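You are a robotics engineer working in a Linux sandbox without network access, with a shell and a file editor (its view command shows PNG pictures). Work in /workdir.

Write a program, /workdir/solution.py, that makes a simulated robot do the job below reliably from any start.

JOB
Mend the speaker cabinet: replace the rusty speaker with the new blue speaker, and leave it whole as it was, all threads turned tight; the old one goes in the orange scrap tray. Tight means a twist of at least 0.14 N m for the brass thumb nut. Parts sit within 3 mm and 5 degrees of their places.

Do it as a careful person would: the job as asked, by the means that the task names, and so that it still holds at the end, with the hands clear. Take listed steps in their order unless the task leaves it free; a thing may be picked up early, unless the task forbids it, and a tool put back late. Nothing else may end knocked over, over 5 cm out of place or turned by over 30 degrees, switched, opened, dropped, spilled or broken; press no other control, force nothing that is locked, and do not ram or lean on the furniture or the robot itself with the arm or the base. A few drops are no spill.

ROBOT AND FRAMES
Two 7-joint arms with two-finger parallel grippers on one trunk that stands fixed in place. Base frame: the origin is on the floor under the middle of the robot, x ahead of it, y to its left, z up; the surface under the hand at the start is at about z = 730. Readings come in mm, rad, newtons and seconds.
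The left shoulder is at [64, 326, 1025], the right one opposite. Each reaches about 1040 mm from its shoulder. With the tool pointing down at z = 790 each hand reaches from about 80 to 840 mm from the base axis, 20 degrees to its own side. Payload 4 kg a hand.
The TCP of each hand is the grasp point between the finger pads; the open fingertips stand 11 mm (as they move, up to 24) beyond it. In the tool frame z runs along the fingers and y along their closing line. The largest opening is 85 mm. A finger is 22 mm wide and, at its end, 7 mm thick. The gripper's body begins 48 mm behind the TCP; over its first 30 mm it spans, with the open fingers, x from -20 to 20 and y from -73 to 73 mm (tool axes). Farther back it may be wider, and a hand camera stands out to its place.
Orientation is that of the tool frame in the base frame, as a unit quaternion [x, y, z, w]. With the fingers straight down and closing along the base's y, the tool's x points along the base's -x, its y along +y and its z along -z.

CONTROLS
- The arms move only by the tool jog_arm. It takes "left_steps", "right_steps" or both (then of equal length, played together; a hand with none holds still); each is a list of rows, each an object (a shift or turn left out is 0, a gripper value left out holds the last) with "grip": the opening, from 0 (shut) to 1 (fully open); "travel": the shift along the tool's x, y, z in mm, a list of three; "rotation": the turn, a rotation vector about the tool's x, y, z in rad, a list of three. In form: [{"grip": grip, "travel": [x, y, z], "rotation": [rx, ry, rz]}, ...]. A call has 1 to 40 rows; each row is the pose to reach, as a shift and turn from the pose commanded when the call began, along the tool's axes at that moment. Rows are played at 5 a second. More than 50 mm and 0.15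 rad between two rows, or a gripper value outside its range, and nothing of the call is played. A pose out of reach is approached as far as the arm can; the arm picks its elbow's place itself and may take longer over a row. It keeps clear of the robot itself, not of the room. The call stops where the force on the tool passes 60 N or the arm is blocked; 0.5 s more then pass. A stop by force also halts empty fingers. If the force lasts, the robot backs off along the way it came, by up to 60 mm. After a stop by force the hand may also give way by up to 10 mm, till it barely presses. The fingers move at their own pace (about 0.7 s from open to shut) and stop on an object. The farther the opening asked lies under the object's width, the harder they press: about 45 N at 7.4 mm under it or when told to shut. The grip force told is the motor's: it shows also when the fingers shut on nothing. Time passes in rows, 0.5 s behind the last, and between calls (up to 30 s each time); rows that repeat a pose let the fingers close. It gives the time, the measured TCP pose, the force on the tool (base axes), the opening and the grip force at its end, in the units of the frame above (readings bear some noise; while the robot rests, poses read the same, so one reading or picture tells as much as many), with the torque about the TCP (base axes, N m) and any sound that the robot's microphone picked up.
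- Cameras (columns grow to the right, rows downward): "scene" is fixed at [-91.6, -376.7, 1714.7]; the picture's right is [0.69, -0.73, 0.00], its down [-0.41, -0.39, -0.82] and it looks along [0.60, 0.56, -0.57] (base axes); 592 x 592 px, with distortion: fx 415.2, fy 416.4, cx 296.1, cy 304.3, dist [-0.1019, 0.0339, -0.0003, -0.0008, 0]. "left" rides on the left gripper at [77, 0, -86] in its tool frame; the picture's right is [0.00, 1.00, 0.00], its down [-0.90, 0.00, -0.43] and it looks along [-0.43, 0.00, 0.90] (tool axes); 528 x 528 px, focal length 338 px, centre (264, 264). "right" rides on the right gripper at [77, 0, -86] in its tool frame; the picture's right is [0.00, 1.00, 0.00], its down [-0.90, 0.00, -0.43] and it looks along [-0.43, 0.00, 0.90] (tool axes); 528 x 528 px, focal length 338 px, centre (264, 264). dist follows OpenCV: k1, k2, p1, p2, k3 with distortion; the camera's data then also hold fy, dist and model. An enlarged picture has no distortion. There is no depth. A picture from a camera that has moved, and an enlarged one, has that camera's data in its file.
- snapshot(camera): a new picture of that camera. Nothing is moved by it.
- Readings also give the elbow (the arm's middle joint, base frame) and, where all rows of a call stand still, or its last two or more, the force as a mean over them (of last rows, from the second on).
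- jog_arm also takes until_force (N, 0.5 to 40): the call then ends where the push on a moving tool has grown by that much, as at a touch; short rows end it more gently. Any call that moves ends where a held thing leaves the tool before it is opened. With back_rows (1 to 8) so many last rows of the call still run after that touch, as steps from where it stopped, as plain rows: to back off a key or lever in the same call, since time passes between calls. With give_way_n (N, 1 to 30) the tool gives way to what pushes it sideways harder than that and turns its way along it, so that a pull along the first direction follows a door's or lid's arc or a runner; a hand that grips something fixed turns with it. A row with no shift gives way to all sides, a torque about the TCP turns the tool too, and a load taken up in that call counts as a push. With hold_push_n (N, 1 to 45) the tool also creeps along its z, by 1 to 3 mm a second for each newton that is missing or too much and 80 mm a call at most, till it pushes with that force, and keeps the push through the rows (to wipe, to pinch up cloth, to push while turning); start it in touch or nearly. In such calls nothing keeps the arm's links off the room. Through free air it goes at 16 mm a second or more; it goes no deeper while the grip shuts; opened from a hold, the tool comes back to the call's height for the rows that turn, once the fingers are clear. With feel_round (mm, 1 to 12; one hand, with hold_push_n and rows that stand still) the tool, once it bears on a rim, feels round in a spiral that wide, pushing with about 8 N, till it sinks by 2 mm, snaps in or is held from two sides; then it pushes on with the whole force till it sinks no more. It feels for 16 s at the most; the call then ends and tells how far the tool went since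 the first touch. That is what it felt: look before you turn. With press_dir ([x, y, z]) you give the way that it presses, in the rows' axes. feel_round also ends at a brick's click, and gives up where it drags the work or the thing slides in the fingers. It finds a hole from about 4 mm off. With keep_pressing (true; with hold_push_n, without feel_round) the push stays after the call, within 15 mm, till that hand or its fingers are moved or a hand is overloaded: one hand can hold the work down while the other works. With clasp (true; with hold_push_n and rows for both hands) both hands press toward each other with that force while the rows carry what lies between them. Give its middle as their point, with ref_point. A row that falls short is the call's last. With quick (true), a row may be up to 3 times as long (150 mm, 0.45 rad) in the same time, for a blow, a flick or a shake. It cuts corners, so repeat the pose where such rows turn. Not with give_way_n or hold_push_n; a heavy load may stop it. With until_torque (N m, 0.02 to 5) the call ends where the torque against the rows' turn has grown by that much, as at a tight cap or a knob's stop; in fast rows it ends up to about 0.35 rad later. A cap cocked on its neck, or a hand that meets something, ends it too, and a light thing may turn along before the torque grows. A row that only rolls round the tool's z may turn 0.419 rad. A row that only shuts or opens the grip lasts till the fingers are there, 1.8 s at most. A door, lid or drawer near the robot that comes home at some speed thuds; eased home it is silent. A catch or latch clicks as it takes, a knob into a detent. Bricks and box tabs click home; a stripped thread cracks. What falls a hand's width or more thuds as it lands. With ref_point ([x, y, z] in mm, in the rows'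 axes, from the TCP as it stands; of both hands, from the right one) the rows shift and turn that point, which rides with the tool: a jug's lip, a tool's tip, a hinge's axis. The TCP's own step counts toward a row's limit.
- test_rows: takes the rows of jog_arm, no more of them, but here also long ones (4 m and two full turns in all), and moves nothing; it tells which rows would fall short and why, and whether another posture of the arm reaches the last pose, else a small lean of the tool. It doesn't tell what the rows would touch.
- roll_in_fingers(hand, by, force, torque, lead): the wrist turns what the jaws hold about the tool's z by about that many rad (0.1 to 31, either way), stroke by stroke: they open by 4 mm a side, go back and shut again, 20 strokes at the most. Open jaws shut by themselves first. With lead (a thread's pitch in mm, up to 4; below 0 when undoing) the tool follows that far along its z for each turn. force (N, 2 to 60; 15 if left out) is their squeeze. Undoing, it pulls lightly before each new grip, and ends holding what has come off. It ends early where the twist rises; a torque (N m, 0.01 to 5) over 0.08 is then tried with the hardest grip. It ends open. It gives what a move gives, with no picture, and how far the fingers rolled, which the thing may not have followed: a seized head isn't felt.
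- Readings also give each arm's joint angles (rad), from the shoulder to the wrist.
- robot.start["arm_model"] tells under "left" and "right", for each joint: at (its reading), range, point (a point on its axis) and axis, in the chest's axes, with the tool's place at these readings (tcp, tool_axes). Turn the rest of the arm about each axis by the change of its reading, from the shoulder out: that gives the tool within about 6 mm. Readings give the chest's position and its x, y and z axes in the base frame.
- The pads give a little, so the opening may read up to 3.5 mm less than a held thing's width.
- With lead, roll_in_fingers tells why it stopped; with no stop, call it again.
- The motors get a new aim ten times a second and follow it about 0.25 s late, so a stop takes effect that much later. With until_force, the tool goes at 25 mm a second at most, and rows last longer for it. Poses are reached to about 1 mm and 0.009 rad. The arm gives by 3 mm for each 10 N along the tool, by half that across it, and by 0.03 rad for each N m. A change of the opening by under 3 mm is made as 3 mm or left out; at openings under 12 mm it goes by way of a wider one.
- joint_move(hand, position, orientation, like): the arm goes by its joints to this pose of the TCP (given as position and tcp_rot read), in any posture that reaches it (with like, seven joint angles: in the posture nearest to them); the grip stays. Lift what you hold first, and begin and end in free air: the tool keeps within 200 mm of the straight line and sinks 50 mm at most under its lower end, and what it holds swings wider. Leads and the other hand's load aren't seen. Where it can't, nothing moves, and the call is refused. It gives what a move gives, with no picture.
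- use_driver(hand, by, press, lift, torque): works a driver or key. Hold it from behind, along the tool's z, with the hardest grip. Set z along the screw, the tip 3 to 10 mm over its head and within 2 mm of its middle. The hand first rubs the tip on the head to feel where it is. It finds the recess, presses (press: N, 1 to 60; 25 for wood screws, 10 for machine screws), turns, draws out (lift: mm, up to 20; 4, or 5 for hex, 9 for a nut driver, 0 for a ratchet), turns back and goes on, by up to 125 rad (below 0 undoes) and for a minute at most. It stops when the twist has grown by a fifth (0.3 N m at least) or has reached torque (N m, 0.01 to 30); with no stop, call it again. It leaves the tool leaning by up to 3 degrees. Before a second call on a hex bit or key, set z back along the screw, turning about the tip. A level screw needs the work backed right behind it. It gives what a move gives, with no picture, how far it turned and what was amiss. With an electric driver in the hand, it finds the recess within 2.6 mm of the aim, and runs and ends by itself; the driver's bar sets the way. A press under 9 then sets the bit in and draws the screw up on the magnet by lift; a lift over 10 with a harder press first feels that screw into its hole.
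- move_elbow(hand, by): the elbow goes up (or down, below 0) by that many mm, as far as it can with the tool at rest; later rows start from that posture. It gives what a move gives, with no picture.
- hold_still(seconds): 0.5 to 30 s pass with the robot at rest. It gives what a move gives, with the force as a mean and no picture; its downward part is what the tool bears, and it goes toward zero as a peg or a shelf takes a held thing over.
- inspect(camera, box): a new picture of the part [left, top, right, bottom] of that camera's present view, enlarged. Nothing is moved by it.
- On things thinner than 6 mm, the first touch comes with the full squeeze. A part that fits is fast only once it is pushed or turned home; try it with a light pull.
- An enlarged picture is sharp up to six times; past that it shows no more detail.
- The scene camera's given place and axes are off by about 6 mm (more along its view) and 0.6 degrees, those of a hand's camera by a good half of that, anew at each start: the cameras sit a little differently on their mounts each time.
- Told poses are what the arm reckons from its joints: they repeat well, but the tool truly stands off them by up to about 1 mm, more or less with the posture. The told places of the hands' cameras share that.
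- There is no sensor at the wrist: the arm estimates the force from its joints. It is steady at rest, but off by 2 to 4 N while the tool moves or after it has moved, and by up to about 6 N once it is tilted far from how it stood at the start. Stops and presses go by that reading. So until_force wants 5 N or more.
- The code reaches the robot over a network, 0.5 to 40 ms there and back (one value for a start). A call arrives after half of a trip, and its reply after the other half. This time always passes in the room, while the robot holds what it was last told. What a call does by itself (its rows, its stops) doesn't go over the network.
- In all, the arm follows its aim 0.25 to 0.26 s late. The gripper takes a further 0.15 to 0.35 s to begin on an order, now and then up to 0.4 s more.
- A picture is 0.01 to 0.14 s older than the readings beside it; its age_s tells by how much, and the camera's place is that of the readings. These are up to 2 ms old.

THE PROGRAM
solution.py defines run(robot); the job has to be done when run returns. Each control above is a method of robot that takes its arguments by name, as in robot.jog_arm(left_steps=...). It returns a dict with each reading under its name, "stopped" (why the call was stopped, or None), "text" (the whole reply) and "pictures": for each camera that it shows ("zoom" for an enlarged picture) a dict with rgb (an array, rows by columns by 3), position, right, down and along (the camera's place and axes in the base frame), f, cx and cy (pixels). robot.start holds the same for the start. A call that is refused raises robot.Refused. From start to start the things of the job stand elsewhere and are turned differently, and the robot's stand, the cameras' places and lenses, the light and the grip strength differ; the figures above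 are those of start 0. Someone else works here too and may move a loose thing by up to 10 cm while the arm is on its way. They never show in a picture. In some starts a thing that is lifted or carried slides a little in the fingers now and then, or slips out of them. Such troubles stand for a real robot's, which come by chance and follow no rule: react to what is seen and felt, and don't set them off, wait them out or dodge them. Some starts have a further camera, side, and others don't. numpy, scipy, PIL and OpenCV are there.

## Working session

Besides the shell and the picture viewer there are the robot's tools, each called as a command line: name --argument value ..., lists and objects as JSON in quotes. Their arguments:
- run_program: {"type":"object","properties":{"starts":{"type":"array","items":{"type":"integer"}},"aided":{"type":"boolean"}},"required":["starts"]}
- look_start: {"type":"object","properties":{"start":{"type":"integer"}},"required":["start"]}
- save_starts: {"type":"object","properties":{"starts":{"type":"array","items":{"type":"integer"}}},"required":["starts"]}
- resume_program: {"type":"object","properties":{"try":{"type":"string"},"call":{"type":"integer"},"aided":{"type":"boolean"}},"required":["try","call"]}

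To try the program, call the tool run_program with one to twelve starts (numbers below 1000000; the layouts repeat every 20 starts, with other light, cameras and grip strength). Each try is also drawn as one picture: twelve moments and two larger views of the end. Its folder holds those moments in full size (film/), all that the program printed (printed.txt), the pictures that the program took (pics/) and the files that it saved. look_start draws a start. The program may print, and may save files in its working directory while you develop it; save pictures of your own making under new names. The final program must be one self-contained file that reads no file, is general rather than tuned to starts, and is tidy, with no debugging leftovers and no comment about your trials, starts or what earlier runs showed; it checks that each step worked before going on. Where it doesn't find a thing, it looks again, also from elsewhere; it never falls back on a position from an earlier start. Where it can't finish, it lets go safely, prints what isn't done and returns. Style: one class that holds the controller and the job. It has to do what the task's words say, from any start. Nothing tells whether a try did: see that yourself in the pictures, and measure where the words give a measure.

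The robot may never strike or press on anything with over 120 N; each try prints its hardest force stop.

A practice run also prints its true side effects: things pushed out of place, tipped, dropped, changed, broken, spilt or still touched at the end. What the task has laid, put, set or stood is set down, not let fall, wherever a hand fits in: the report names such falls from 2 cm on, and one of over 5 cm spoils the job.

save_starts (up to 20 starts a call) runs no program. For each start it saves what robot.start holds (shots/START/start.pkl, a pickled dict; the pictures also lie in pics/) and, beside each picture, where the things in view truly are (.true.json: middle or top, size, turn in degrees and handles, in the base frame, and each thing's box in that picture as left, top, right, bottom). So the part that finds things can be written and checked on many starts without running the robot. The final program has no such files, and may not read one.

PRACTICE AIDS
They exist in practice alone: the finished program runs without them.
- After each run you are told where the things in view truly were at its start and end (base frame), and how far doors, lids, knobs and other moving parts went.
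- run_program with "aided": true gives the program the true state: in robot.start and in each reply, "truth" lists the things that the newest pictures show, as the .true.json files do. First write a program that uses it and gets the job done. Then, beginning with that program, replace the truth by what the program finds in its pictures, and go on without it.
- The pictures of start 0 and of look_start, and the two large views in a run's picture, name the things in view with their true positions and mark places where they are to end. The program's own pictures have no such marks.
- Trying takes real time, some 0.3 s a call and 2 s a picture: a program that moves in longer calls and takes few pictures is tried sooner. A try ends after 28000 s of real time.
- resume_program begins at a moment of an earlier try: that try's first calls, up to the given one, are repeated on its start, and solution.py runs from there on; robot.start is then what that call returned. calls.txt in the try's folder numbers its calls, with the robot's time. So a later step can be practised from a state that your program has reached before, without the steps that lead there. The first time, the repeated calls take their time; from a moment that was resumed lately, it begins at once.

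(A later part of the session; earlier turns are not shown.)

```bash
cd /workdir/dev; ls -la; wc -l p0_head.py p1_see.py p2_move.py p3_job.py; cat p0_head.py
```

```text
total 368
drwxr-xr-x 2 agent agent  4096 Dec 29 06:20 .
drwxr-xr-x 7 agent agent  4096 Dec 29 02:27 ..
-rw-r--r-- 1 agent agent  1482 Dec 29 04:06 an.py
-rw-r--r-- 1 agent agent   810 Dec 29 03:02 build.py
-rw-r--r-- 1 agent agent  5464 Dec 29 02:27 core.py
-rw-r--r-- 1 agent agent   546 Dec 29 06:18 dd.py
-rw-r--r-- 1 agent agent  3153 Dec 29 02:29 dims.py
-rw-r--r-- 1 agent agent  1349 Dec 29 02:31 dims2.py
-rw-r--r-- 1 agent agent  2522 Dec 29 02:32 dims3.py
-rw-r--r-- 1 agent agent   993 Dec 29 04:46 ds.py
-rw-r--r-- 1 agent agent  2625 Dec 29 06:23 h_big.py
-rw-r--r-- 1 agent agent  1523 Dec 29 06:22 h_nut.py
-rw-r--r-- 1 agent agent  2362 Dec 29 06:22 h_pan.py
-rw-r--r-- 1 agent agent   720 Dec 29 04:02 h_pop.py
-rw-r--r-- 1 agent agent  1082 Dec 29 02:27 mounts.pkl
-rw-r--r-- 1 agent agent  1843 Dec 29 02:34 off.py
-rw-r--r-- 1 agent agent  2773 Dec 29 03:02 old_p0.py
-rw-r--r-- 1 agent agent 11893 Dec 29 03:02 old_p1.py
-rw-r--r-- 1 agent agent  9049 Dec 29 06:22 p0_head.py
-rw-r--r-- 1 agent agent 20527 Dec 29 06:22 p1_see.py
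-rw-r--r-- 1 agent agent 16092 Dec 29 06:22 p2_move.py
-rw-r--r-- 1 agent agent 14886 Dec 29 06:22 p3_job.py
-rw-r--r-- 1 agent agent  2537 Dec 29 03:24 rp.py
-rw-r--r-- 1 agent agent 62235 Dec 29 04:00 sol_013.py
-rw-r--r-- 1 agent agent 62929 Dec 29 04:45 sol_015.py
-rw-r--r-- 1 agent agent   132 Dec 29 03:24 sub.py
-rw-r--r-- 1 agent agent   966 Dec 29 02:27 t1.py
-rw-r--r-- 1 agent agent  1022 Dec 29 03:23 t10.py
-rw-r--r-- 1 agent agent   787 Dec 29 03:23 t11.py
-rw-r--r-- 1 agent agent   754 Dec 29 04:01 t12.py
-rw-r--r-- 1 agent agent  1486 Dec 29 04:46 t13.py
-rw-r--r-- 1 agent agent  1586 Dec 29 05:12 t14.py
-rw-r--r-- 1 agent agent  1074 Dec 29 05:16 t15.py
-rw-r--r-- 1 agent agent  1430 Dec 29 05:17 t16.py
-rw-r--r-- 1 agent agent  2693 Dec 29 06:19 t17.py
-rw-r--r-- 1 agent agent  1797 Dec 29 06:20 t18.py
-rw-r--r-- 1 agent agent   826 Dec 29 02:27 t2.py
-rw-r--r-- 1 agent agent  1104 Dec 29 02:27 t3.py
-rw-r--r-- 1 agent agent  1591 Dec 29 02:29 t4.py
-rw-r--r-- 1 agent agent   843 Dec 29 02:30 t5.py
-rw-r--r-- 1 agent agent  1123 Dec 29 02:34 t6.py
-rw-r--r-- 1 agent agent  1102 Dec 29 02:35 t7.py
-rw-r--r-- 1 agent agent   958 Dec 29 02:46 t8.py
-rw-r--r-- 1 agent agent  2073 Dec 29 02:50 t9.py
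-rw-r--r-- 1 agent agent  4939 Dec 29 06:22 wrap.py
  203 p0_head.py
  363 p1_see.py
  318 p2_move.py
  314 p3_job.py
 1198 total
"""Mend the speaker cabinet: swap the rusty speaker for the blue one.

Lengths are in mm and angles in degrees, in the robot's base frame. A pose is a
pair (point, rotation matrix). Things are found by matching their outlines in
the pictures of the hand cameras. Every step of the job begins with a look and
is repeated until that look shows it done. A setback is a RuntimeError.
"""
from functools import partial
from itertools import product
from types import SimpleNamespace

import cv2
import numpy as np
from numpy.lib.stride_tricks import sliding_window_view
from numpy.linalg import norm
from scipy.spatial.transform import Rotation

UP = np.array([0.0, 0.0, 1.0])
LEVEL = np.eye(3)

# The robot. Each hand is given with the side of the trunk that it is on.
HANDS = {"left": 1, "right": -1}
OPEN = 85
PAD = 16.5                  # from the TCP to where the pads take a nut's head
WRIST = 309.5               # from the TCP back to the wrist
REACH = (330, 720)          # of the wrist from the shoulder, with some to spare
ROLL = 145                  # of the wrist, to either side
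CAMERA = np.array([77, 0, -86])
SIGHT = np.array([-0.43, 0, 0.903])

# The cabinet. Its origin is the middle of its floor, where the speaker sits.
TABLE, BOARD, FLANGE, STUD, SEAT, RIM = -28, -16, 4, 16, 16, 59
STUDS = 49.0 * np.array([(-1, 1, 0), (1, -1, 0), (1, 1, 0), (-1, -1, 0)])
LEAD = 0.8                  # of the thread, for each turn
THREAD = 4.7                # how far a nut runs from its start to its seat
TIGHT = 0.3                 # N m

# Colour weights that fall across an edge, along its outward normal.
LIGHT = np.ones(3) / 3
BLUE = np.array([-1.0, 0.0, 1.0])
ORANGE = np.array([1.0, -0.5, -0.5])

# Which of x, y, z and the turns about them a fit may change; x is the fingers' closing line.
SLIDE, FLAT, UPRIGHT, FREE = (0, 2), (0, 1, 5), (0, 1, 2, 5), (0, 1, 2, 3, 4, 5)


def turn(vector):
    """The rotation matrix of a rotation vector in radians."""
    return Rotation.from_rotvec(vector).as_matrix()


def spin(angle):
    """A turn about the upright axis."""
    return turn(np.radians(angle) * UP)


def facing(azimuth, tilt, sway=0):
    """The tool's axes: fingers down, the camera toward azimuth and the fingertips tilted that way."""
    return Rotation.from_euler("ZYX", [azimuth, -tilt, sway + 180], degrees=True).as_matrix()


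def top_hold(height, azimuth, tilt):
    """The tool over the origin, with its fingertips reaching down to about a height."""
    tool = facing(azimuth, tilt)
    return (height - 10 * tool[2, 2] + 11 * tool[2, 0]) * UP - 10 * tool[:, 2], tool


def wrap(angle, period=360):
    return (angle + period / 2) % period - period / 2


def yaw_of(rotation):
    return np.degrees(np.arctan2(rotation[1, 0] - rotation[0, 1], rotation[0, 0] + rotation[1, 1]))


def lean_of(rotation):
    return np.degrees(np.arccos(np.clip(rotation[2, 2], -1, 1)))


def azimuth_of(vector):
    return np.degrees(np.arctan2(vector[1], vector[0]))


def compose(frame, pose):
    """A pose given in a frame, as seen from outside of it."""
    return frame[0] + frame[1] @ pose[0], frame[1] @ pose[1]


def invert(pose):
    return -pose[0] @ pose[1], pose[1].T


def raised(pose, height):
    return pose[0] + height * UP, pose[1]


def along_sight(eye, points, z):
    """Where the lines from an eye down through some points reach a height."""
    return eye + (points - eye) * ((z - eye[2]) / np.minimum(points[..., 2:] - eye[2], -1))


def lattice(*axes):
    return np.array(list(product(*axes)), float)


def circle(radius, z=0, x=0, y=0, count=40):
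    """Points of a level circle, with their outward normals and tangents."""
    angles = np.arange(count) * 2 * np.pi / count
    out = np.c_[np.cos(angles), np.sin(angles), np.zeros(count)]
    return np.stack([out * radius + [x, y, z], out, np.cross(out, UP)], 1)


def rectangle(half_x, half_y, z=0, x=0, y=0, corner=1.5, step=5):
    """The same for the straight sides of a level rectangle."""
    edge = []
    for out, half, length in ((LEVEL[0], half_x, half_y), (LEVEL[1], half_y, half_x)):
        along = np.cross(out, UP)
        places = np.linspace(corner - length, length - corner, max(2, int(2 * length / step)))
        edge += [(side * half * out + s * along + [x, y, z], side * out, along) for s in places for side in (1, -1)]
    return np.array(edge)


def flanks(eye, radius, heights, x=0, y=0):
    """The same for the two sides of an upright cylinder seen from eye."""
    offset = eye[:2] - [x, y]
    spread = np.degrees(np.arccos(radius / max(norm(offset), radius)))
    outs = [spin(azimuth_of(offset) + side * spread)[:, 0] for side in (1, -1)]
    return np.array([(radius * out + [x, y, z], out, UP) for out in outs for z in heights])


def block(half_x, half_y, top, x=0, y=0, corner=0):
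    """A solid that reaches up to a level top."""
    return x, y, half_x, half_y, corner, top


def disc(radius, top, x=0, y=0):
    return block(radius, radius, top, x, y, radius)


def walls(half_x, half_y, top, thickness):
    half = thickness / 2
    return ([block(half, half_y, top, x=side * (half_x - half)) for side in (1, -1)]
            + [block(half_x, half, top, y=side * (half_y - half)) for side in (1, -1)])


class SpeakerSwap:
    """The controller and the job."""

    def __init__(self, robot):
        start = robot.start
        self.robot, self.state, self.sounds = robot, dict(start), ""
        self.hand = self.aim = self.load = None
        self.table, self.passes = 730, 0
        self.mounts = {hand: np.zeros(6) for hand in HANDS}
        self.offsets = {hand: np.zeros(3) for hand in HANDS}
        self.first_views = {hand: self.view_from(start["pictures"][hand], hand) for hand in HANDS}
        self.shoulders = {hand: np.array(start["arm_model"][hand]["point"][0]) * [1, 1, 0] + start["chest position"]
                          for hand in HANDS}

        self.cabinet = self.thing(
            "the cabinet", self.baffle_outline, radius=90,
            solids=[block(165, 425, BOARD, -35), block(112, 125, 0), block(11, 60, 45, -121),
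                    *walls(111, 125, RIM, 11.5), *(disc(2.5, STUD, x, y) for x, y, _ in STUDS),
                    *(block(17, 19, 0, x, y) for x, y in product((108, -108), (120, -120)))])
        self.tray = self.thing(
            "the scrap tray", self.tray_outline, radius=125, level=27, cell=2.5, match=0.4,
            solids=[block(77, 87, 4), *walls(77, 87, 28, 4)],
            colour=lambda r, g, b: (g < 0.68 * r) & (b < 0.6 * g),
            stances=[(0, spin(yaw)) for yaw in range(-90, 90, 4)])
        speaker = partial(
            self.thing, outline=self.speaker_outline, radius=95, level=14, weight=3.5,
            solids=[block(62, 62, FLANGE, corner=14), disc(48, 11), disc(42, 18), disc(35, 24), disc(27.5, 48)],
            stances=[(0, spin(yaw)) for yaw in range(0, 90, 5)], turns=(0, 90, 180, 270), opening=80,
            holds=[top_hold(33, azimuth, tilt) for azimuth in range(0, 360, 10) for tilt in (0, 15, 25, 35, 45)])
        self.rusty = speaker("the rusty speaker", colour=lambda r, g, b: g < 0.8 * r)
        self.blue = speaker("the new speaker", colour=lambda r, g, b: b > 1.4 * r)
        self.panel = self.thing(
            "the back panel", self.panel_outline, radius=125, bottom=-14, weight=2, match=0.45,
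            solids=[block(65, 125, 0), block(9, 43, 16)],
            colour=lambda r, g, b: (g < 0.9 * r) & (g < 120),
            stances=[(rise, spin(yaw)) for rise in (14, RIM - TABLE) for yaw in range(-90, 90, 3)], turns=[0],
            opening=38, holds=[top_hold(6, azimuth, tilt) for azimuth in (90, -90) for tilt in (0, 15)])
        self.nuts = [self.thing(
            f"nut {number}", self.nut_outline, radius=20, cell=1, bottom=-12, match=0.5, solids=[disc(12, 12)],
            colour=lambda r, g, b: 0.1 * (r > b) + 0.9 * ((b < 0.4 * g) & (g > 0.58 * r)),
            stances=[(12, LEVEL), (12, facing(0, 0))]
            + [(10, facing(yaw, tilt)) for tilt in (45, 90, 135) for yaw in range(0, 360, 20)],
            stud=stud, tight=False) for number, stud in enumerate(STUDS, 1)]
        self.things = [self.cabinet, self.tray, self.rusty, self.blue, self.panel, *self.nuts]

    @staticmethod
    def thing(name, outline, solids=(), level=0, cell=2, bottom=0, weight=0, match=0.55, **traits):
        """The record of a thing.

        Its outline lies within radius, about level above its origin. It is searched for in
        steps of cell, in each of its stances (rise, rotation) and, after a fall, its tumbles.
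        It counts as seen where the share match of its outline shows. Its holds are poses of
        the tool in its own frame. While it is held, grasp is its pose in the tool.
        """
        return SimpleNamespace(name=name, outline=outline, solids=np.array(solids, float), level=level, cell=cell,
                               bottom=bottom, weight=weight, match=match, pose=None, grasp=None, taken_at=None,
                               tumbles=[], doubted=False, **traits)
```

```bash
cd /workdir/dev; cat p1_see.py
```

```text
    # ------------------------------------------------------------ outlines
    # Each gives a list of (edge, colour) in the thing's own frame, as seen from
    # eye. With colour None any change of colour counts as the edge.

    SLOTS = np.vstack([rectangle(2.5, 25, 0, x, y) for x in (-50, -39, -28, 28, 39, 50) for y in (-70, 70)])
    SPOKES = np.array([[[32 + 13 * f, 8.1 * side, 22.2 - 10 * f], [0, side, 0], [13, 0, -10]] @ spin(angle).T
                       for angle in range(0, 360, 45) for side in (1, -1) for f in np.linspace(0, 1, 4)])
    HOLES = np.vstack([circle(3.2, FLANGE, x, y, 12) for x, y, _ in STUDS])
    SQUARE = rectangle(62, 62, FLANGE, corner=16)
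    BRIM = rectangle(77.5, 87.5, 27, corner=16)
    RING = circle(1, count=32)

    def panel_outline(self, eye):
        """The vent slots; the origin is the middle of the plate's top."""
        return [(self.SLOTS, BLUE)]

    def tray_outline(self, eye):
        """The rim; the origin is under the middle of the floor."""
        return [(self.BRIM, ORANGE)]

    def speaker_outline(self, eye):
        """Flange, holes, spokes and label; the origin is under the flange."""
        def faces(edge):
            return ((eye - edge[:, 0]) * edge[:, 1]).sum(1) > 0

        def unhidden(edge):
            points = edge[:, 0]
            clear = np.ones(len(edge), bool)
            for z, radius in ((20, 42), (32, 29), (48, 29)):
                crossing = along_sight(eye, points, z)
                clear &= (points[:, 2] > z - 9) | (norm(crossing[:, :2], axis=1) > radius)
            return edge[clear]

        flange = self.SQUARE.copy()
        flange[faces(flange), 0, 2] = 0
        return [(unhidden(np.vstack([flange, self.HOLES[faces(self.HOLES)]])), None),
                (np.vstack([unhidden(self.SPOKES), circle(21.15, 48)]), LIGHT)]

    def stud_edge(self, eye, x=0, y=0):
        tip = circle(2, STUD, x, y, 24)
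        behind = tip[:, 1, :2] @ (eye[:2] - [x, y]) < -0.3 * norm(eye[:2] - [x, y])
        return np.vstack([flanks(eye, 2.5, np.linspace(6, 14, 6), x, y), tip[behind]])

    def stud_outline(self, eye):
        """One stud in front of the blue flange; the origin is its foot."""
        return [(self.stud_edge(eye), -BLUE)]

    def baffle_outline(self, eye):
        """The bare opening and its studs; the origin is the opening's middle."""
        return [(circle(51.8), -LIGHT), (np.vstack([self.stud_edge(eye, x, y) for x, y, _ in STUDS]), BLUE)]

    def nut_outline(self, eye):
        """Contour and bore; the origin is the nut's middle, z points to its head."""
        parts, facing, aside = [], self.RING[:, 1] @ eye > 10, norm(eye[:2])
        for radius, z, cap in ((9.45, 12, 1), (9.9, 1, -1), (6.2, -11.9, -1)):
            rim = self.RING[facing != (cap * (eye[2] - z) > 0)]
            rim[:, 0] = radius * rim[:, 0] + z * UP
            rim[:, 1] += cap * UP
            parts.append(rim)
        if aside > 40:
            parts += [flanks(eye, 10, np.linspace(2, 10, 5)), flanks(eye, 6.2, np.linspace(-10.5, -1.5, 5))]
        edge = np.vstack(parts)
        sight = eye - edge[:, 0]
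        line = edge[:, :1] + np.arange(-24, 25, 1.5)[:, None] * (sight / norm(sight, axis=1)[:, None])[:, None]
        inside = (norm(line[..., :2], axis=2) < np.where(line[..., 2] > 1.2, 9.2, 5.5)) & (abs(line[..., 2]) < 11.7)
        outline = [(edge[~inside.any(1)], None)]
        if abs(eye[2]) > 0.3 * aside:
            outline.append((circle(2.77, np.copysign(12, eye[2]), count=20), -LIGHT))
        return outline

    def fixings_outline(self, eye):
        """All four nuts in their seats; the origin is the cabinet's."""
        return [(edge + [seat, 0 * UP, 0 * UP], colour)
                for seat in STUDS + SEAT * UP for edge, colour in self.nut_outline(eye - seat)]

    # -------------------------------------------------------------- seeing

    def view_from(self, picture, hand):
        tcp, tool = self.pose(hand)
        axes = Rotation.from_matrix(np.c_[picture["right"], picture["down"], picture["along"]]).as_matrix()
        return SimpleNamespace(hand=hand, rgb=cv2.GaussianBlur(np.float32(picture["rgb"]), (0, 0), 0.7),
                               focal=picture["f"], centre=np.array([picture["cx"], picture["cy"]]) - 0.5,
                               eye=picture["position"] + self.offsets[hand], axes=axes, tcp=tcp, tool=tool,
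                               width=self.width(hand))

    def picture(self, point, radius):
        """An enlarged view of what lies within radius of a point, taken at rest."""
        self.call("hold_still", seconds=0.5)
        first = self.first_views[self.hand]
        point = compose(compose((first.tcp, first.tool), invert(self.pose())), (point, LEVEL))[0]
        size = len(first.rgb)
        half = int(np.clip(first.focal * radius / norm(point - first.eye), size / 12, size / 2))
        column, row = (int(value) for value in np.clip(self.project(first, point), half, size - half))
        reply = self.call("inspect", camera=self.hand, box=[column - half, row - half, column + half, row + half])
        return self.view_from(reply["pictures"]["zoom"], self.hand)

    def camera(self, view, mount=None):
        """Place and axes of the camera of a view, corrected for how it sits on its mount."""
        mount = self.mounts[view.hand] if mount is None else mount
        return view.eye + view.axes @ mount[:3], view.axes @ turn(mount[3:])

    def project(self, view, points, mount=None):
        eye, axes = self.camera(view, mount)
        local = (points - eye) @ axes
        return view.centre + view.focal * local[..., :2] / np.maximum(local[..., 2:], 1)

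    def visible(self, view, points):
        """Which points lie inside the picture and are not behind the fingers."""
        pixels = self.project(view, points)
        seen = ((pixels > 3) & (pixels < len(view.rgb) - 4)).all(-1)
        eye = (self.camera(view)[0] - view.tcp) @ view.tool
        sight = (points - view.tcp) @ view.tool - eye
        tip = self.fingertip(view.width)
        for x in (13, 4, -4, -13):
            share = (x - eye[0]) / np.minimum(sight[..., 0], -1e-6)
            y = abs(eye[1] + share * sight[..., 1]) - view.width / 2
            z = eye[2] + share * sight[..., 2]
            seen &= (share > 1.05) | (z > tip + 4) | ((y < -2.5) & (z > -42)) | (y > 15 + 0.8 * (tip - z))
        return seen

    @staticmethod
    def fingertip(width):
        """How far the fingertips stand beyond the TCP at an opening."""
        return 24 - 13 * (width / OPEN) ** 2.5

    @staticmethod
    def sample(image, pixels):
        pixels = pixels.astype(np.float32)
        return cv2.remap(image, pixels[..., 0], pixels[..., 1], cv2.INTER_LINEAR, borderMode=cv2.BORDER_REPLICATE)

    def trace(self, view, edge, colour, span):
        """Look across an edge, span to either side, for where the picture shows it.

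        Returns the pixels, the edge's normals in mm per pixel and where an edge was found.
        """
        pixels = self.project(view, edge[:, 0])
        out, along = (self.project(view, edge[:, 0] + 0.05 * edge[:, k]) - pixels for k in (1, 2))
        along /= norm(along, axis=1)[:, None] + 1e-12
        across = along[:, ::-1] * [1, -1]
        across *= np.sign((across * out).sum(1))[:, None]
        scale = (edge[:, 0] - view.eye) @ view.axes[:, 2] / view.focal
        reach = max(2.5, span / np.median(scale))
        step = max(0.5, reach / 24)
        offsets = np.arange(-np.ceil(reach / step) - 2, np.ceil(reach / step) + 3) * step
        line = pixels[:, None] + offsets[:, None] * across[:, None]
        rgb = sum(self.sample(view.rgb, line + k * along[:, None]) for k in (-1, 0, 1)) / 3
        change = rgb[:, :-4] + rgb[:, 1:-3] - rgb[:, 3:-1] - rgb[:, 4:]
        fall = norm(change, axis=2) if colour is None else change @ colour
        offsets = offsets[2:-2]
        best = np.clip(np.argmax(fall * (1 - 0.4 * (offsets / reach) ** 2), 1), 1, len(offsets) - 2)
        before, peak, after = (fall[np.arange(len(fall)), best + k] for k in (-1, 0, 1))
        bend = np.minimum(2 * (before + after) - 4 * peak, -1e-6)
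        shift = offsets[best] + step * np.clip((before - after) / bend, -1, 1)
        clear = (peak >= np.maximum(before, after)) & (peak > (15 if colour is None else 5))
        return pixels + shift[:, None] * across, across * scale[:, None], clear

    def fit(self, views, outline, pose, free, spans=(2.5, 1.5, 1, 0.7), calibrate=False):
        """Refine a pose until the outline lies on the edges in the views.

        Returns the pose and the share of the outline that matches. With calibrate,
        the camera's seat on its mount is refined along with it.
        """
        (point, rotation), hand, axes = pose, self.hand, spin(azimuth_of(views[0].tool[:, 1]))
        free = list(free) + list(range(6, 12)) * calibrate
        nudge = np.repeat([1e-2, 1e-4] * 2, 3)
        prior = np.diag(np.repeat([0.1, 10, 0.3, 100], 3)[free] ** 2)
        for span in spans:
            found, shown, whole = [], 0, 0
            for view in views:
                for edge, colour in outline((self.camera(view)[0] - point) @ rotation):
                    placed = edge @ rotation.T
                    placed[:, 0] += point
                    seen = self.visible(view, placed[:, 0])
                    shown, whole = shown + seen.sum(), whole + len(edge)
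                    if seen.any():
                        pixels, normals, good = self.trace(view, placed[seen], colour, span)
                        found.append((view, placed[seen][good, 0] - point, pixels[good], normals[good]))
            if shown < 0.2 * whole or not shown:
                return pose, 0.0

            def misfit(x):
                moved, turned, mount = point + axes @ x[:3], turn(axes @ x[3:6]), self.mounts[hand] + x[6:]
                return np.concatenate([((self.project(v, moved + arms @ turned.T, mount) - at) * n).sum(1)
                                       for v, arms, at, n in found])

            x = np.zeros(12)
            errors = misfit(x)
            slopes = np.stack([(misfit(np.diag(nudge)[k]) - errors) / nudge[k] for k in free], 1)
            for width in (0.5, 0.5, 0.35, 0.25, 0.25, 0.25):
                weighted = slopes.T / (1 + (errors / (span * width)) ** 2) ** 2
                x[free] -= np.linalg.solve(weighted @ slopes + prior, weighted @ errors + prior @ x[free])
                errors = misfit(x)
            point, rotation = point + axes @ x[:3], turn(axes @ x[3:6]) @ rotation
            self.mounts[hand] = self.mounts[hand] + x[6:]
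        return (point, rotation), (abs(errors) < 0.7 * span).sum() / shown

    def survey(self, view, thing, grid):
        """A view mapped onto a level grid: the directions of its edges, and how much it has of a thing's colour.

        A direction is a complex number of twice its angle, so that it has no sign.
        """
        eye = self.camera(view)[0]
        blur = max(0.3, 0.45 * thing.cell * view.focal / norm(grid.mean((0, 1)) - eye))
        flat = self.sample(cv2.GaussianBlur(view.rgb, (0, 0), blur), self.project(view, grid))
        seen = self.visible(view, grid)
        dx, dy = (cv2.Sobel(np.sqrt(flat + 8), -1, k, 1 - k, scale=1 / 8) for k in (0, 1))
        edges = ((dx + 1j * dy) ** 2).sum(2) / ((dx * dx + dy * dy).sum(2) + 0.04) * seen
        edges = cv2.GaussianBlur(np.dstack([edges.real, edges.imag]), (0, 0), 0.7) @ np.array([1, 1j])
        colour = np.float32(thing.colour(*np.moveaxis(flat + 4, -1, 0)) * seen)
        colour = cv2.blur(colour, (int(0.7 * thing.radius / thing.cell),) * 2)
        for twin in self.twins(thing):
            colour[norm(grid - along_sight(eye, twin, grid[0, 0, 2]), axis=2) < 12] = -5
        return edges.astype(np.complex64), colour

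    def twins(self, thing):
        """The places of the other things that look like this one."""
        return [other.pose[0] for other in self.nuts if thing in self.nuts and other.pose and other is not thing]

    def search(self, view, thing, around, reach):
        """Scores and poses within reach of a point at which the view shows a thing's outline, best first.

        Tile by tile, the outline of each way that the thing may stand is slid over a map of the view's edges.
        """
        eye, cell, level = self.camera(view)[0], thing.cell, around[2] + thing.level
        slack = min(15, int(np.ceil(reach / cell)))
        tile = 2 * slack + 1
        rings = int(np.ceil((reach / cell - slack) / tile - 1e-6))
        half = rings * tile + slack + int(thing.radius / cell)
        grid = np.stack(np.mgrid[-half:half + 1, -half:half + 1, :1], -1)[:, :, 0] * cell + [*around[:2], level]
        edges, colour = self.survey(view, thing, grid)
        windows, matches = sliding_window_view(edges, (tile, tile)), []

        def standing(spot, height):
            return along_sight(eye, spot, height + thing.level) - thing.level * UP

        for i, j in product(half + tile * np.arange(-rings, rings + 1), repeat=2):
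            area = np.s_[i - slack:i + slack + 1, j - slack:j + slack + 1]
            if colour[area].max() < 0.05:
                continue
            support, best = self.support(thing, eye, grid[i, j]), []
            for rise, rotation in thing.stances + thing.tumbles:
                point = standing(grid[i, j], support + rise)
                edge = np.vstack([edge for edge, _ in thing.outline((eye - point) @ rotation)]) @ rotation.T
                places, ahead = (along_sight(eye, point + edge[:, 0] + step * edge[:, 2], level) for step in (0, 0.05))
                along = (ahead - places)[:, :2] @ [1, 1j]
                normals = -np.conj(along / (abs(along) + 1e-12)).astype(np.complex64) ** 2
                cells = np.clip(np.rint((places - grid[slack, slack])[:, :2] / cell).astype(int), 0, len(windows) - 1)
                score = np.tensordot(normals, windows[tuple(cells.T)], 1).real / len(edge) + 0.2 * colour[area]
                best.append((score.max(), grid[area].reshape(-1, 3)[score.argmax()], rise, rotation))
            for score, spot, rise, rotation in sorted(best, key=lambda match: -match[0])[:4]:
                matches.append((score, (standing(spot, self.support(thing, eye, spot) + rise), rotation)))
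        return sorted(matches, key=lambda match: -match[0])

    # ------------------------------------------------------------- finding

    def views(self, point, radius, sights):
        """Views of a place, one for each (distance, least tilt), from free sides that lie far apart."""
        target, eyes = point.copy(), []
        target[2] = max(point[2], self.ground(point, self.obstacles()))
        for distance, least in sights:
            present, options = self.coordinates(self.aim)[3], []
            for azimuth, tilt, farther in product(self.azimuths(point, 0, 20), range(least, 50, 10), (0, 30, 60)):
                tool = facing(azimuth, tilt)
                eye = target - (distance + farther) * tool @ SIGHT
                apart = min((norm(eye - other) for other in eyes), default=0)
                cost = 1.5 * tilt + 2 * farther + 0.1 * abs(azimuth - present) - apart
                options.append((cost, eye, (eye - tool @ CAMERA, tool)))
            lines = np.linspace(target, [eye for _, eye, _ in options], 50)[2:25]
            hidden = (lines[..., 2] < self.ground(lines, self.obstacles(), 6)).sum(0)
            for choice in np.argsort([cost for cost, _, _ in options] + 100 * hidden):
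                _, eye, pose = options[choice]
                if self.fits(raised(pose, -12), OPEN, 10):
                    eyes.append(eye)
                    self.travel(pose, OPEN)
                    yield self.picture(point, radius)
                    break

    def sightings(self, thing, around, sights):
        """Close views of a place, each with the poses of a thing that match it best."""
        views = self.views(around + thing.level * UP, thing.radius + 15, sights)
        found = [(view, self.search(view, thing, around, 15 * thing.cell)) for view in views]
        return [(view, [pose for _, pose in matches]) for view, matches in found if matches]

    def calibrate(self, thing, around):
        """Learn how the camera sits on its mount from all sides of a thing; tells whether it is there.

        If the other hand has measured the thing, this one's readings are shifted to agree with it.
        """
        self.mounts[self.hand] = np.zeros(6)
        found = self.sightings(thing, around, ((250, 25), (200, 0), (190, 0), (160, 0), (190, 0), (220, 0), (180, 25)))
        if len(found) < 4:
            return False
        views = [view for view, _ in found]
        points = [self.fit([view], thing.outline, poses[0], UPRIGHT)[0][0] for view, poses in found]
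        pose = thing.pose or (np.mean(points, 0), found[0][1][0][1])
        self.mounts[self.hand][:3] = np.median([(pose[0] - point) @ view.axes for view, point in zip(views, points)], 0)
        pose, share = self.fit(views, thing.outline, pose, (0, 1, 2) if thing.pose else UPRIGHT, (4, 3, 2, 1, 1), True)
        if share > thing.match:
            thing.pose = thing.pose or pose
            self.offsets[self.hand] += thing.pose[0] - pose[0]
            self.aim = self.pose()
        else:
            self.mounts[self.hand] = np.zeros(6)
        return share > thing.match

    def measure(self, thing, around):
        """Look closely at a place from two sides; tells whether a thing is there, and notes its pose."""
        found = self.sightings(thing, around, [(155 + thing.radius / 2, 0)] * 2)
        if len(found) < 2:
            return False
        weight, moment = 0.02 * LEVEL, 0.02 * around
        for view, poses in found:
            ray = poses[0][0] - self.camera(view)[0]
            across = LEVEL - np.outer(ray, ray) / (ray @ ray)
            weight, moment = weight + across, moment + across @ poses[0][0]
        crossing = np.linalg.solve(weight, moment)
        views = [view for view, _ in found]
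        spans = (12, 9, 6, 4) * bool(thing.tumbles) + (3, 2, 1.2, 0.8)
        fits = [self.fit(views, thing.outline, (point, rotation), FREE, spans)
                for _, poses in found for own, rotation in poses for point in (own, crossing)]
        pose, share = max(fits, key=lambda fit: fit[1])
        seen = share > thing.match and all(norm(pose[0] - twin) > 12 for twin in self.twins(thing))
        if seen:
            thing.pose = pose
        return seen

    def refine(self, thing, free=FLAT, spans=(3, 2, 1.2, 0.8)):
        """Correct a thing's pose from where the hand is; tells whether it shows there."""
        view = self.picture(thing.pose[0] + thing.level * UP, thing.radius + 8)
        pose, share = self.fit([view], thing.outline, thing.pose, free, spans)
        if share > thing.match:
            thing.pose = pose
        return share > thing.match

    def locate(self, thing, hint=None, confirm=None):
        """Find a thing: where it was last, then ever farther round that place or the hint."""
        confirm = confirm or self.measure
        if thing.pose:
            hint = thing.pose[0]
            if confirm(thing, hint):
                return
        middle = self.cabinet.pose[0] if self.cabinet.pose else hint
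        areas = sorted(middle + lattice((0, -200, 200), range(-400, 401, 200), [0]), key=lambda area: norm(area - hint))
        for area in [hint, *areas]:
            tried, sights = [], [(210 + thing.radius + 20 * (self.passes % 3), tilt) for tilt in (25, 5, 15, 5)]
            for view in self.views(area, 400, sights if area is hint else sights[:2]):
                chances = 2
                for score, (point, _) in self.search(view, thing, area, 135):
                    if score > 0.48 and chances and all(norm(point - other) > 16 for other in tried):
                        if confirm(thing, point):
                            return
                        tried.append(point)
                        chances -= 1
        raise LookupError(f"{thing.name} is nowhere to be seen")

    def register(self, outline):
        """Measure where the cabinet stands by an outline inside it; tells whether that shows."""
        views = list(self.views(self.cabinet.pose[0], self.cabinet.radius, [(200, 0)] * 2))
        pose, share = self.fit(views, outline, self.cabinet.pose, FLAT, (3, 2, 1.2, 0.8))
        if share > 0.45:
            self.cabinet.pose = pose
        return share > 0.45
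```

```bash
cd /workdir/dev; cat p2_move.py
```

```text
    # ---------------------------------------------------------------- room

    def obstacles(self, without=None):
        return [thing for thing in self.things if thing.pose and thing is not without and thing is not self.load]

    def ground(self, points, things, margin=0):
        """The height of the table, or of the things that come within a margin of each point."""
        heights = np.full(points.shape[:-1], float(self.table))
        for thing in things:
            point, rotation = thing.pose
            local = (points[..., None, :2] - point[:2]) @ spin(yaw_of(rotation))[:2, :2]
            places, halves, corners, tops = np.split(thing.solids, (2, 4, 5), 1)
            gaps = norm(np.maximum(abs(local - places) - halves + corners, 0), axis=-1) - corners[:, 0]
            tops = point[2] + tops[:, 0] * abs(rotation[2, 2]) + halves @ abs(rotation[2, :2]) * (lean_of(rotation) > 3)
            heights = np.maximum(heights, np.where(gaps <= margin, tops, 0).max(-1))
        return heights

    def support(self, thing, eye, point):
        """The height on which a thing rests that is seen from eye in line with a point."""
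        below = [other for other in self.things[:self.things.index(thing)] if other.pose and other not in self.nuts]
        heights = self.table + np.arange(120, -3, -3)
        line = along_sight(eye, point, heights[:, None] + thing.stances[0][0] + thing.level)
        patch = thing.radius / 8 * lattice((-1, 0, 1), (-1, 0, 1), [0])
        grounds = np.sort(self.ground(line[:, None] + patch, below))[:, 3]
        return grounds[max(np.argmax(grounds >= heights) - 1, 0)]

    def hull(self, width):
        """Points all over the fingers, the gripper and its camera, in the tool frame."""
        tip, parts = self.fingertip(width), [lattice(np.linspace(55, 105, 5), (-25, -12, 0, 12, 25), (-72, -105))]
        for back, half, thick in ((0, 11, 8), (9, 11, 8), (18, 11, 10), (30, 12, 18), (42, 14, 27), (54, 20, 35)):
            across = width / 2 + np.linspace(0, thick, 4)
            parts.append(lattice(np.linspace(-half, half, 5), np.r_[across, -across], [tip - back]))
        for z, half_x, half_y in ((-48, 20, 73), (-78, 38, 73), (-130, 46, 46), (-190, 46, 46), (-250, 46, 46)):
            parts.append(lattice(np.linspace(-half_x, half_x, 5), np.linspace(-half_y, half_y, 11), [z]))
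        return np.vstack(parts)

    def bearing(self, point):
        return azimuth_of(point - self.shoulders[self.hand])

    def azimuths(self, point, first, step=10):
        """The ways that the tool can face at a point, those near the first one first."""
        return sorted(self.bearing(point) + np.arange(-140, 141, step), key=lambda azimuth: abs(wrap(azimuth - first)))

    def stretch(self, pose):
        return norm(pose[0] - WRIST * pose[1][:, 2] - self.shoulders[self.hand])

    def reaches(self, pose):
        azimuth, tilt = self.coordinates(pose)[3:5]
        roll = abs(azimuth - self.bearing(pose[0]))
        return REACH[0] < self.stretch(pose) < REACH[1] and roll < ROLL + 3 and (tilt < 50 or roll > 40)

    def fits(self, pose, width, margin, without=None):
        """Whether the arm reaches a pose, with the hand clear of all things and of the leaflet behind them."""
        if not self.reaches(pose):
            return False
        points = pose[0] + self.hull(width) @ pose[1].T
        if self.cabinet.pose:
            x, y, z = self.in_cabinet(points).T
            if ((abs(y) < 200) & (x > 160 + 0.3 * z)).any():
                return False
        return (points[:, 2] > self.ground(points, self.obstacles(without), margin) + 1.5).all()

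    def in_cabinet(self, points):
        """Points in the cabinet's frame."""
        return (points - self.cabinet.pose[0]) @ self.cabinet.pose[1]

    def at_cabinet(self, *point):
        """The pose at a point of the cabinet's frame."""
        return compose(self.cabinet.pose, (np.array(point, float), LEVEL))

    # -------------------------------------------------------------- moving

    def call(self, control, **arguments):
        reply = getattr(self.robot, control)(**arguments)
        self.state.update(reply)
        self.sounds += str(reply.get("heard", ""))
        return reply

    def pose(self, hand=None):
        hand = hand or self.hand
        point = self.state[f"{hand}_position"] + self.offsets[hand]
        return point, Rotation.from_quat(self.state[f"{hand}_tcp_rot"]).as_matrix()

    def width(self, hand=None):
        return self.state[f"{hand or self.hand}_grip_width"]

    def burden(self):
        """The downward force on the tool."""
        return -self.state[f"{self.hand}_ft_force"][2]

    def coordinates(self, pose):
        """A pose as six numbers that run evenly along a move: the place of the pads and the angles of facing."""
        point, tool = pose
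        azimuth, pitch, roll = Rotation.from_matrix(tool).as_euler("ZYX", degrees=True)
        bearing = self.bearing(point)
        return np.r_[point + PAD * tool[:, 2], bearing + wrap(azimuth - bearing), -pitch, wrap(roll - 180)]

    def pose_at(self, coordinates):
        """The pose for six such numbers, drawn back as far as it is out of reach."""
        tool = facing(*coordinates[3:])
        point = coordinates[:3] - PAD * tool[:, 2]
        excess = max(0, self.stretch((point, tool)) - REACH[1] - 8)
        return point - excess * spin(self.bearing(point))[:, 0], tool

    def play(self, rows, goal, **options):
        """Play rows that lead to a goal; returns why they were stopped, if they were."""
        reply = self.call("jog_arm", **{f"{self.hand}_steps": rows}, **options)
        stopped = reply["stopped"] or ("fell short" if "out of reach" in reply["text"] else None)
        self.aim = self.pose() if stopped else goal
        if self.load and self.width() < 8:
            thing, self.load = self.load, None
            self.fall(thing, compose(self.pose(), thing.grasp))
            raise RuntimeError(f"{thing.name} slipped out of the fingers")
        return stopped

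    def fall(self, thing, pose):
        """Note how a thing may lie that fell from a pose: on the highest ground near by, or leaning on that."""
        point, yaw, rise = pose[0], yaw_of(pose[1]), thing.stances[0][0]
        thing.pose = np.r_[point[:2], self.ground(point, self.obstacles(thing), thing.radius - 20) + rise], spin(yaw)
        if thing.weight:
            leans = [lean for lean in lattice(range(-48, 49, 12), range(-48, 49, 12), [0]) if norm(lean) < 52]
            thing.tumbles = [(rise + height, turn(np.radians(lean)) @ spin(yaw + twist))
                             for height, lean, twist in product((0, 20, 40, 60), leans, range(-14, 15, 7))]

    def move(self, goal, stride=40, until_force=None):
        """Take the tool straight to a goal; tells whether it got there without the touch that until_force asks for."""
        options = {"until_force": until_force} if until_force else {}
        for _ in range(8):
            origin, start = invert(self.aim), self.coordinates(self.aim)
            way = self.coordinates(goal) - start
            rolling = norm(np.r_[way[:2], way[4:], start[4:]]) < 1e-4
            count = 1 + int(max(norm(way[:3]) / stride, norm(way[3:]) / (23 if rolling else 7.5)))
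            played, rows = min(count, 40 if rolling or norm(way[3:]) < 150 else 20), []
            for share in np.arange(1, played + 1) / count:
                pose = self.pose_at(start + share * way)
                shift, rotation = compose(origin, pose)
                vector = -np.radians(share * way[3]) * UP if rolling else Rotation.from_matrix(rotation).as_rotvec()
                rows.append({"travel": shift.tolist(), "rotation": vector.tolist()})
            stopped = self.play(rows, pose, **options)
            if not stopped and played == count:
                return True
            if stopped and "left the tool" not in stopped:
                if until_force:
                    return False
                break
        raise RuntimeError("the arm was stopped on its way")

    def trim(self):
        """In free air, let the next move make up for half of what the tool is off its aim."""
        self.aim = self.pose_at((self.coordinates(self.aim) + self.coordinates(self.pose())) / 2)

    def descend(self, goal, stride=7, force=8):
        """Go down to a goal where nothing should be in the way."""
        self.trim()
        if not any(self.move(goal, stride, until_force=force) for _ in range(2)):
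            raise RuntimeError("the hand met something on its way down")

    def travel(self, goal, width=None):
        """Go to a goal, just high enough over everything on the way, and set the opening while up there."""
        widths = [self.width()] if width is None else np.linspace(self.width(), width, 4)
        hull = np.vstack([self.hull(opening) for opening in widths])
        if self.load:
            _, _, half_x, half_y, _, top = self.load.solids[0]
            body = lattice(np.linspace(-half_x, half_x, 7), np.linspace(-half_y, half_y, 7), (self.load.bottom, top))
            hull = np.vstack([hull, self.load.grasp[0] + body @ self.load.grasp[1].T])
        start, end = self.coordinates(self.aim), self.coordinates(goal)
        level = 0
        for coordinates in np.linspace(start, end, 3 + int(norm(end - start) / 15)):
            point, tool = self.pose_at(coordinates)
            points = point + hull @ tool.T
            level = max(level, coordinates[2] + 9 + (self.ground(points, self.obstacles(), 9) - points[:, 2]).max())
        if level > start[2] + 1:
            self.move(raised(self.aim, level - start[2]))
        if width is not None:
            self.grip(width)
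        self.trim()
        if level > end[2] + 1:
            self.move(raised(goal, level - end[2]))
            self.descend(goal, stride=20, force=15)
        else:
            self.move(goal)

    def grip(self, width):
        if abs(self.width() - width) > 2 or width < OPEN:
            self.play([{"grip": min(width / OPEN, 1)}], self.aim)

    def withdraw(self, point):
        """Swing the arm in its plain posture to a point on its own side, given for the left one."""
        point = np.array(point) * [1, HANDS[self.hand], 1]
        orientation = Rotation.from_matrix(facing(self.bearing(point), 0)).as_quat()
        self.call("joint_move", hand=self.hand, position=point.tolist(), orientation=orientation.tolist(),
                  like=[0, 0.3, 0, 1.2, 0, 1.6, 0])
        self.aim = self.pose()

    def retreat(self):
        """Take the hand up and back from the work."""
        point = np.array([520, 220 * HANDS[self.hand], 1000])
        self.travel((point, facing(self.bearing(point), 0)))

    def use(self, hand):
        """Make a hand the working one, with the other out of its way."""
        if hand != self.hand:
            if self.hand:
                self.retreat()
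            self.hand = next(other for other in HANDS if other != hand)
            self.withdraw((330, 540, 1080))
            self.hand = hand
            self.withdraw((520, 220, 1040))

    def use_nearer_hand(self, *things):
        self.use(min(HANDS, key=lambda hand: max(norm(thing.pose[0] - self.shoulders[hand]) for thing in things)))

    # ------------------------------------------------------------ handling

    def take(self, thing, hold, opening):
        """Pick a thing up with the tool at the pose hold."""
        self.travel(raised(hold, 35), opening)
        hold = compose(invert(thing.pose), hold)
        thing.doubted = not self.refine(thing) and not thing.doubted
        if thing.doubted:
            raise RuntimeError(f"{thing.name} is no longer where it was")
        self.descend(compose(thing.pose, hold))
        self.lift(thing)

    def fetch(self, thing, goal):
        """Pick a large thing up by the handiest hold with which it can be set down at a goal; returns its pose there."""
        options = []
        for hold, twist in product(thing.holds, thing.turns):
            place = goal[0], goal[1] @ spin(twist)
            ends = compose(thing.pose, hold), compose(place, hold)
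            if all(self.reaches(raised(end, 70)) for end in ends):
                roll = max(abs(self.coordinates(end)[3] - self.bearing(end[0])) for end in ends)
                options.append((roll + 6 * abs(self.coordinates(ends[0])[5]) - 15 * lean_of(hold[1]), ends[0], place))
        for _, hold, place in sorted(options, key=lambda option: option[0]):
            if self.fits(hold, thing.opening, 3, thing):
                self.take(thing, hold, thing.opening)
                return place
        raise RuntimeError(f"{thing.name} is out of reach")

    def lift(self, thing):
        """Shut the fingers on a thing and draw it out of its place, if nothing else comes along.

        A panel that has held on against a slow pull is given a short tug.
        """
        bare, start = self.burden(), self.aim
        self.grip(0)
        if self.width() < 8:
            raise RuntimeError(f"the fingers missed {thing.name}")
        point, rotation = compose(invert(self.pose()), thing.pose)
        self.load, thing.grasp, thing.taken_at, thing.tumbles = thing, (point * [1, 0, 1], rotation), start, []
        self.move(raised(start, 18), stride=20 if thing is self.panel and self.passes else 2.5)
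        if self.burden() - bare > thing.weight + 7:
            self.move(start, stride=2.5)
            self.release(0)
            raise RuntimeError(f"{thing.name} sticks")

    def tool_for(self, place):
        """The pose of the tool that has the load at a place."""
        return compose(place, invert(self.load.grasp))

    def check_load(self):
        """Measure how the load sits in the fingers. A light one may slide down in them, but does not swing."""
        thing = self.load
        thing.pose = compose(self.pose(), thing.grasp)
        if not self.refine(thing, FREE if thing.weight else SLIDE, (5, 3.5, 2.5, 1.5, 1, 0.7)) and thing.weight:
            raise RuntimeError(f"{thing.name} has shifted in the fingers")
        thing.grasp = compose(invert(self.pose()), thing.pose)

    def lower(self, goal):
        """Go down until something is touched; returns by how much the tool stopped short of the goal."""
        for force in (5, 5, 6, 8):
            self.move(raised(goal, -6), stride=2, until_force=force)
            short = self.pose()[0][2] - goal[0][2]
            if short < 2:
                break
        return short

    def press(self, force, **options):
        """Push straight down with a force for a moment."""
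        self.play([{}] * 6, self.aim, hold_push_n=force, press_dir=(-UP @ self.aim[1]).tolist(), **options)
        self.aim = self.pose()

    def insert(self, place, depth):
        """Bring the load, which hovers over its place, down into it from depth above."""
        for _ in range(3):
            self.check_load()
            goal = self.tool_for(place)
            self.trim()
            self.move(raised(goal, depth + 4), stride=12)
            if self.lower(goal) > 2.5:
                self.press(8, feel_round=3)
            if self.pose()[0][2] < goal[0][2] + 2.5:
                return
            self.move(raised(self.aim, depth + 10), stride=5)
        raise RuntimeError(f"{self.load.name} does not go into its place")

    def release(self, rise=35):
        thing, self.load = self.load, None
        thing.pose = compose(self.pose(), thing.grasp)
        self.grip(self.width() + 12)
        if rise:
            self.move(raised(self.aim, rise))

    def put_down(self, goal):
        """Set the load down with the tool at about a goal, and let go of it."""
        self.travel(raised(goal, 14))
        self.lower(goal)
        self.release()

    def recover(self):
        """Put back what the hand holds, and go clear of the work."""
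        if self.load:
            self.put_down(self.load.taken_at)
        self.grip(self.width() + 12)
        self.move(raised(self.aim, 40))
        self.retreat()
        self.withdraw((520, 220, 1040))
```

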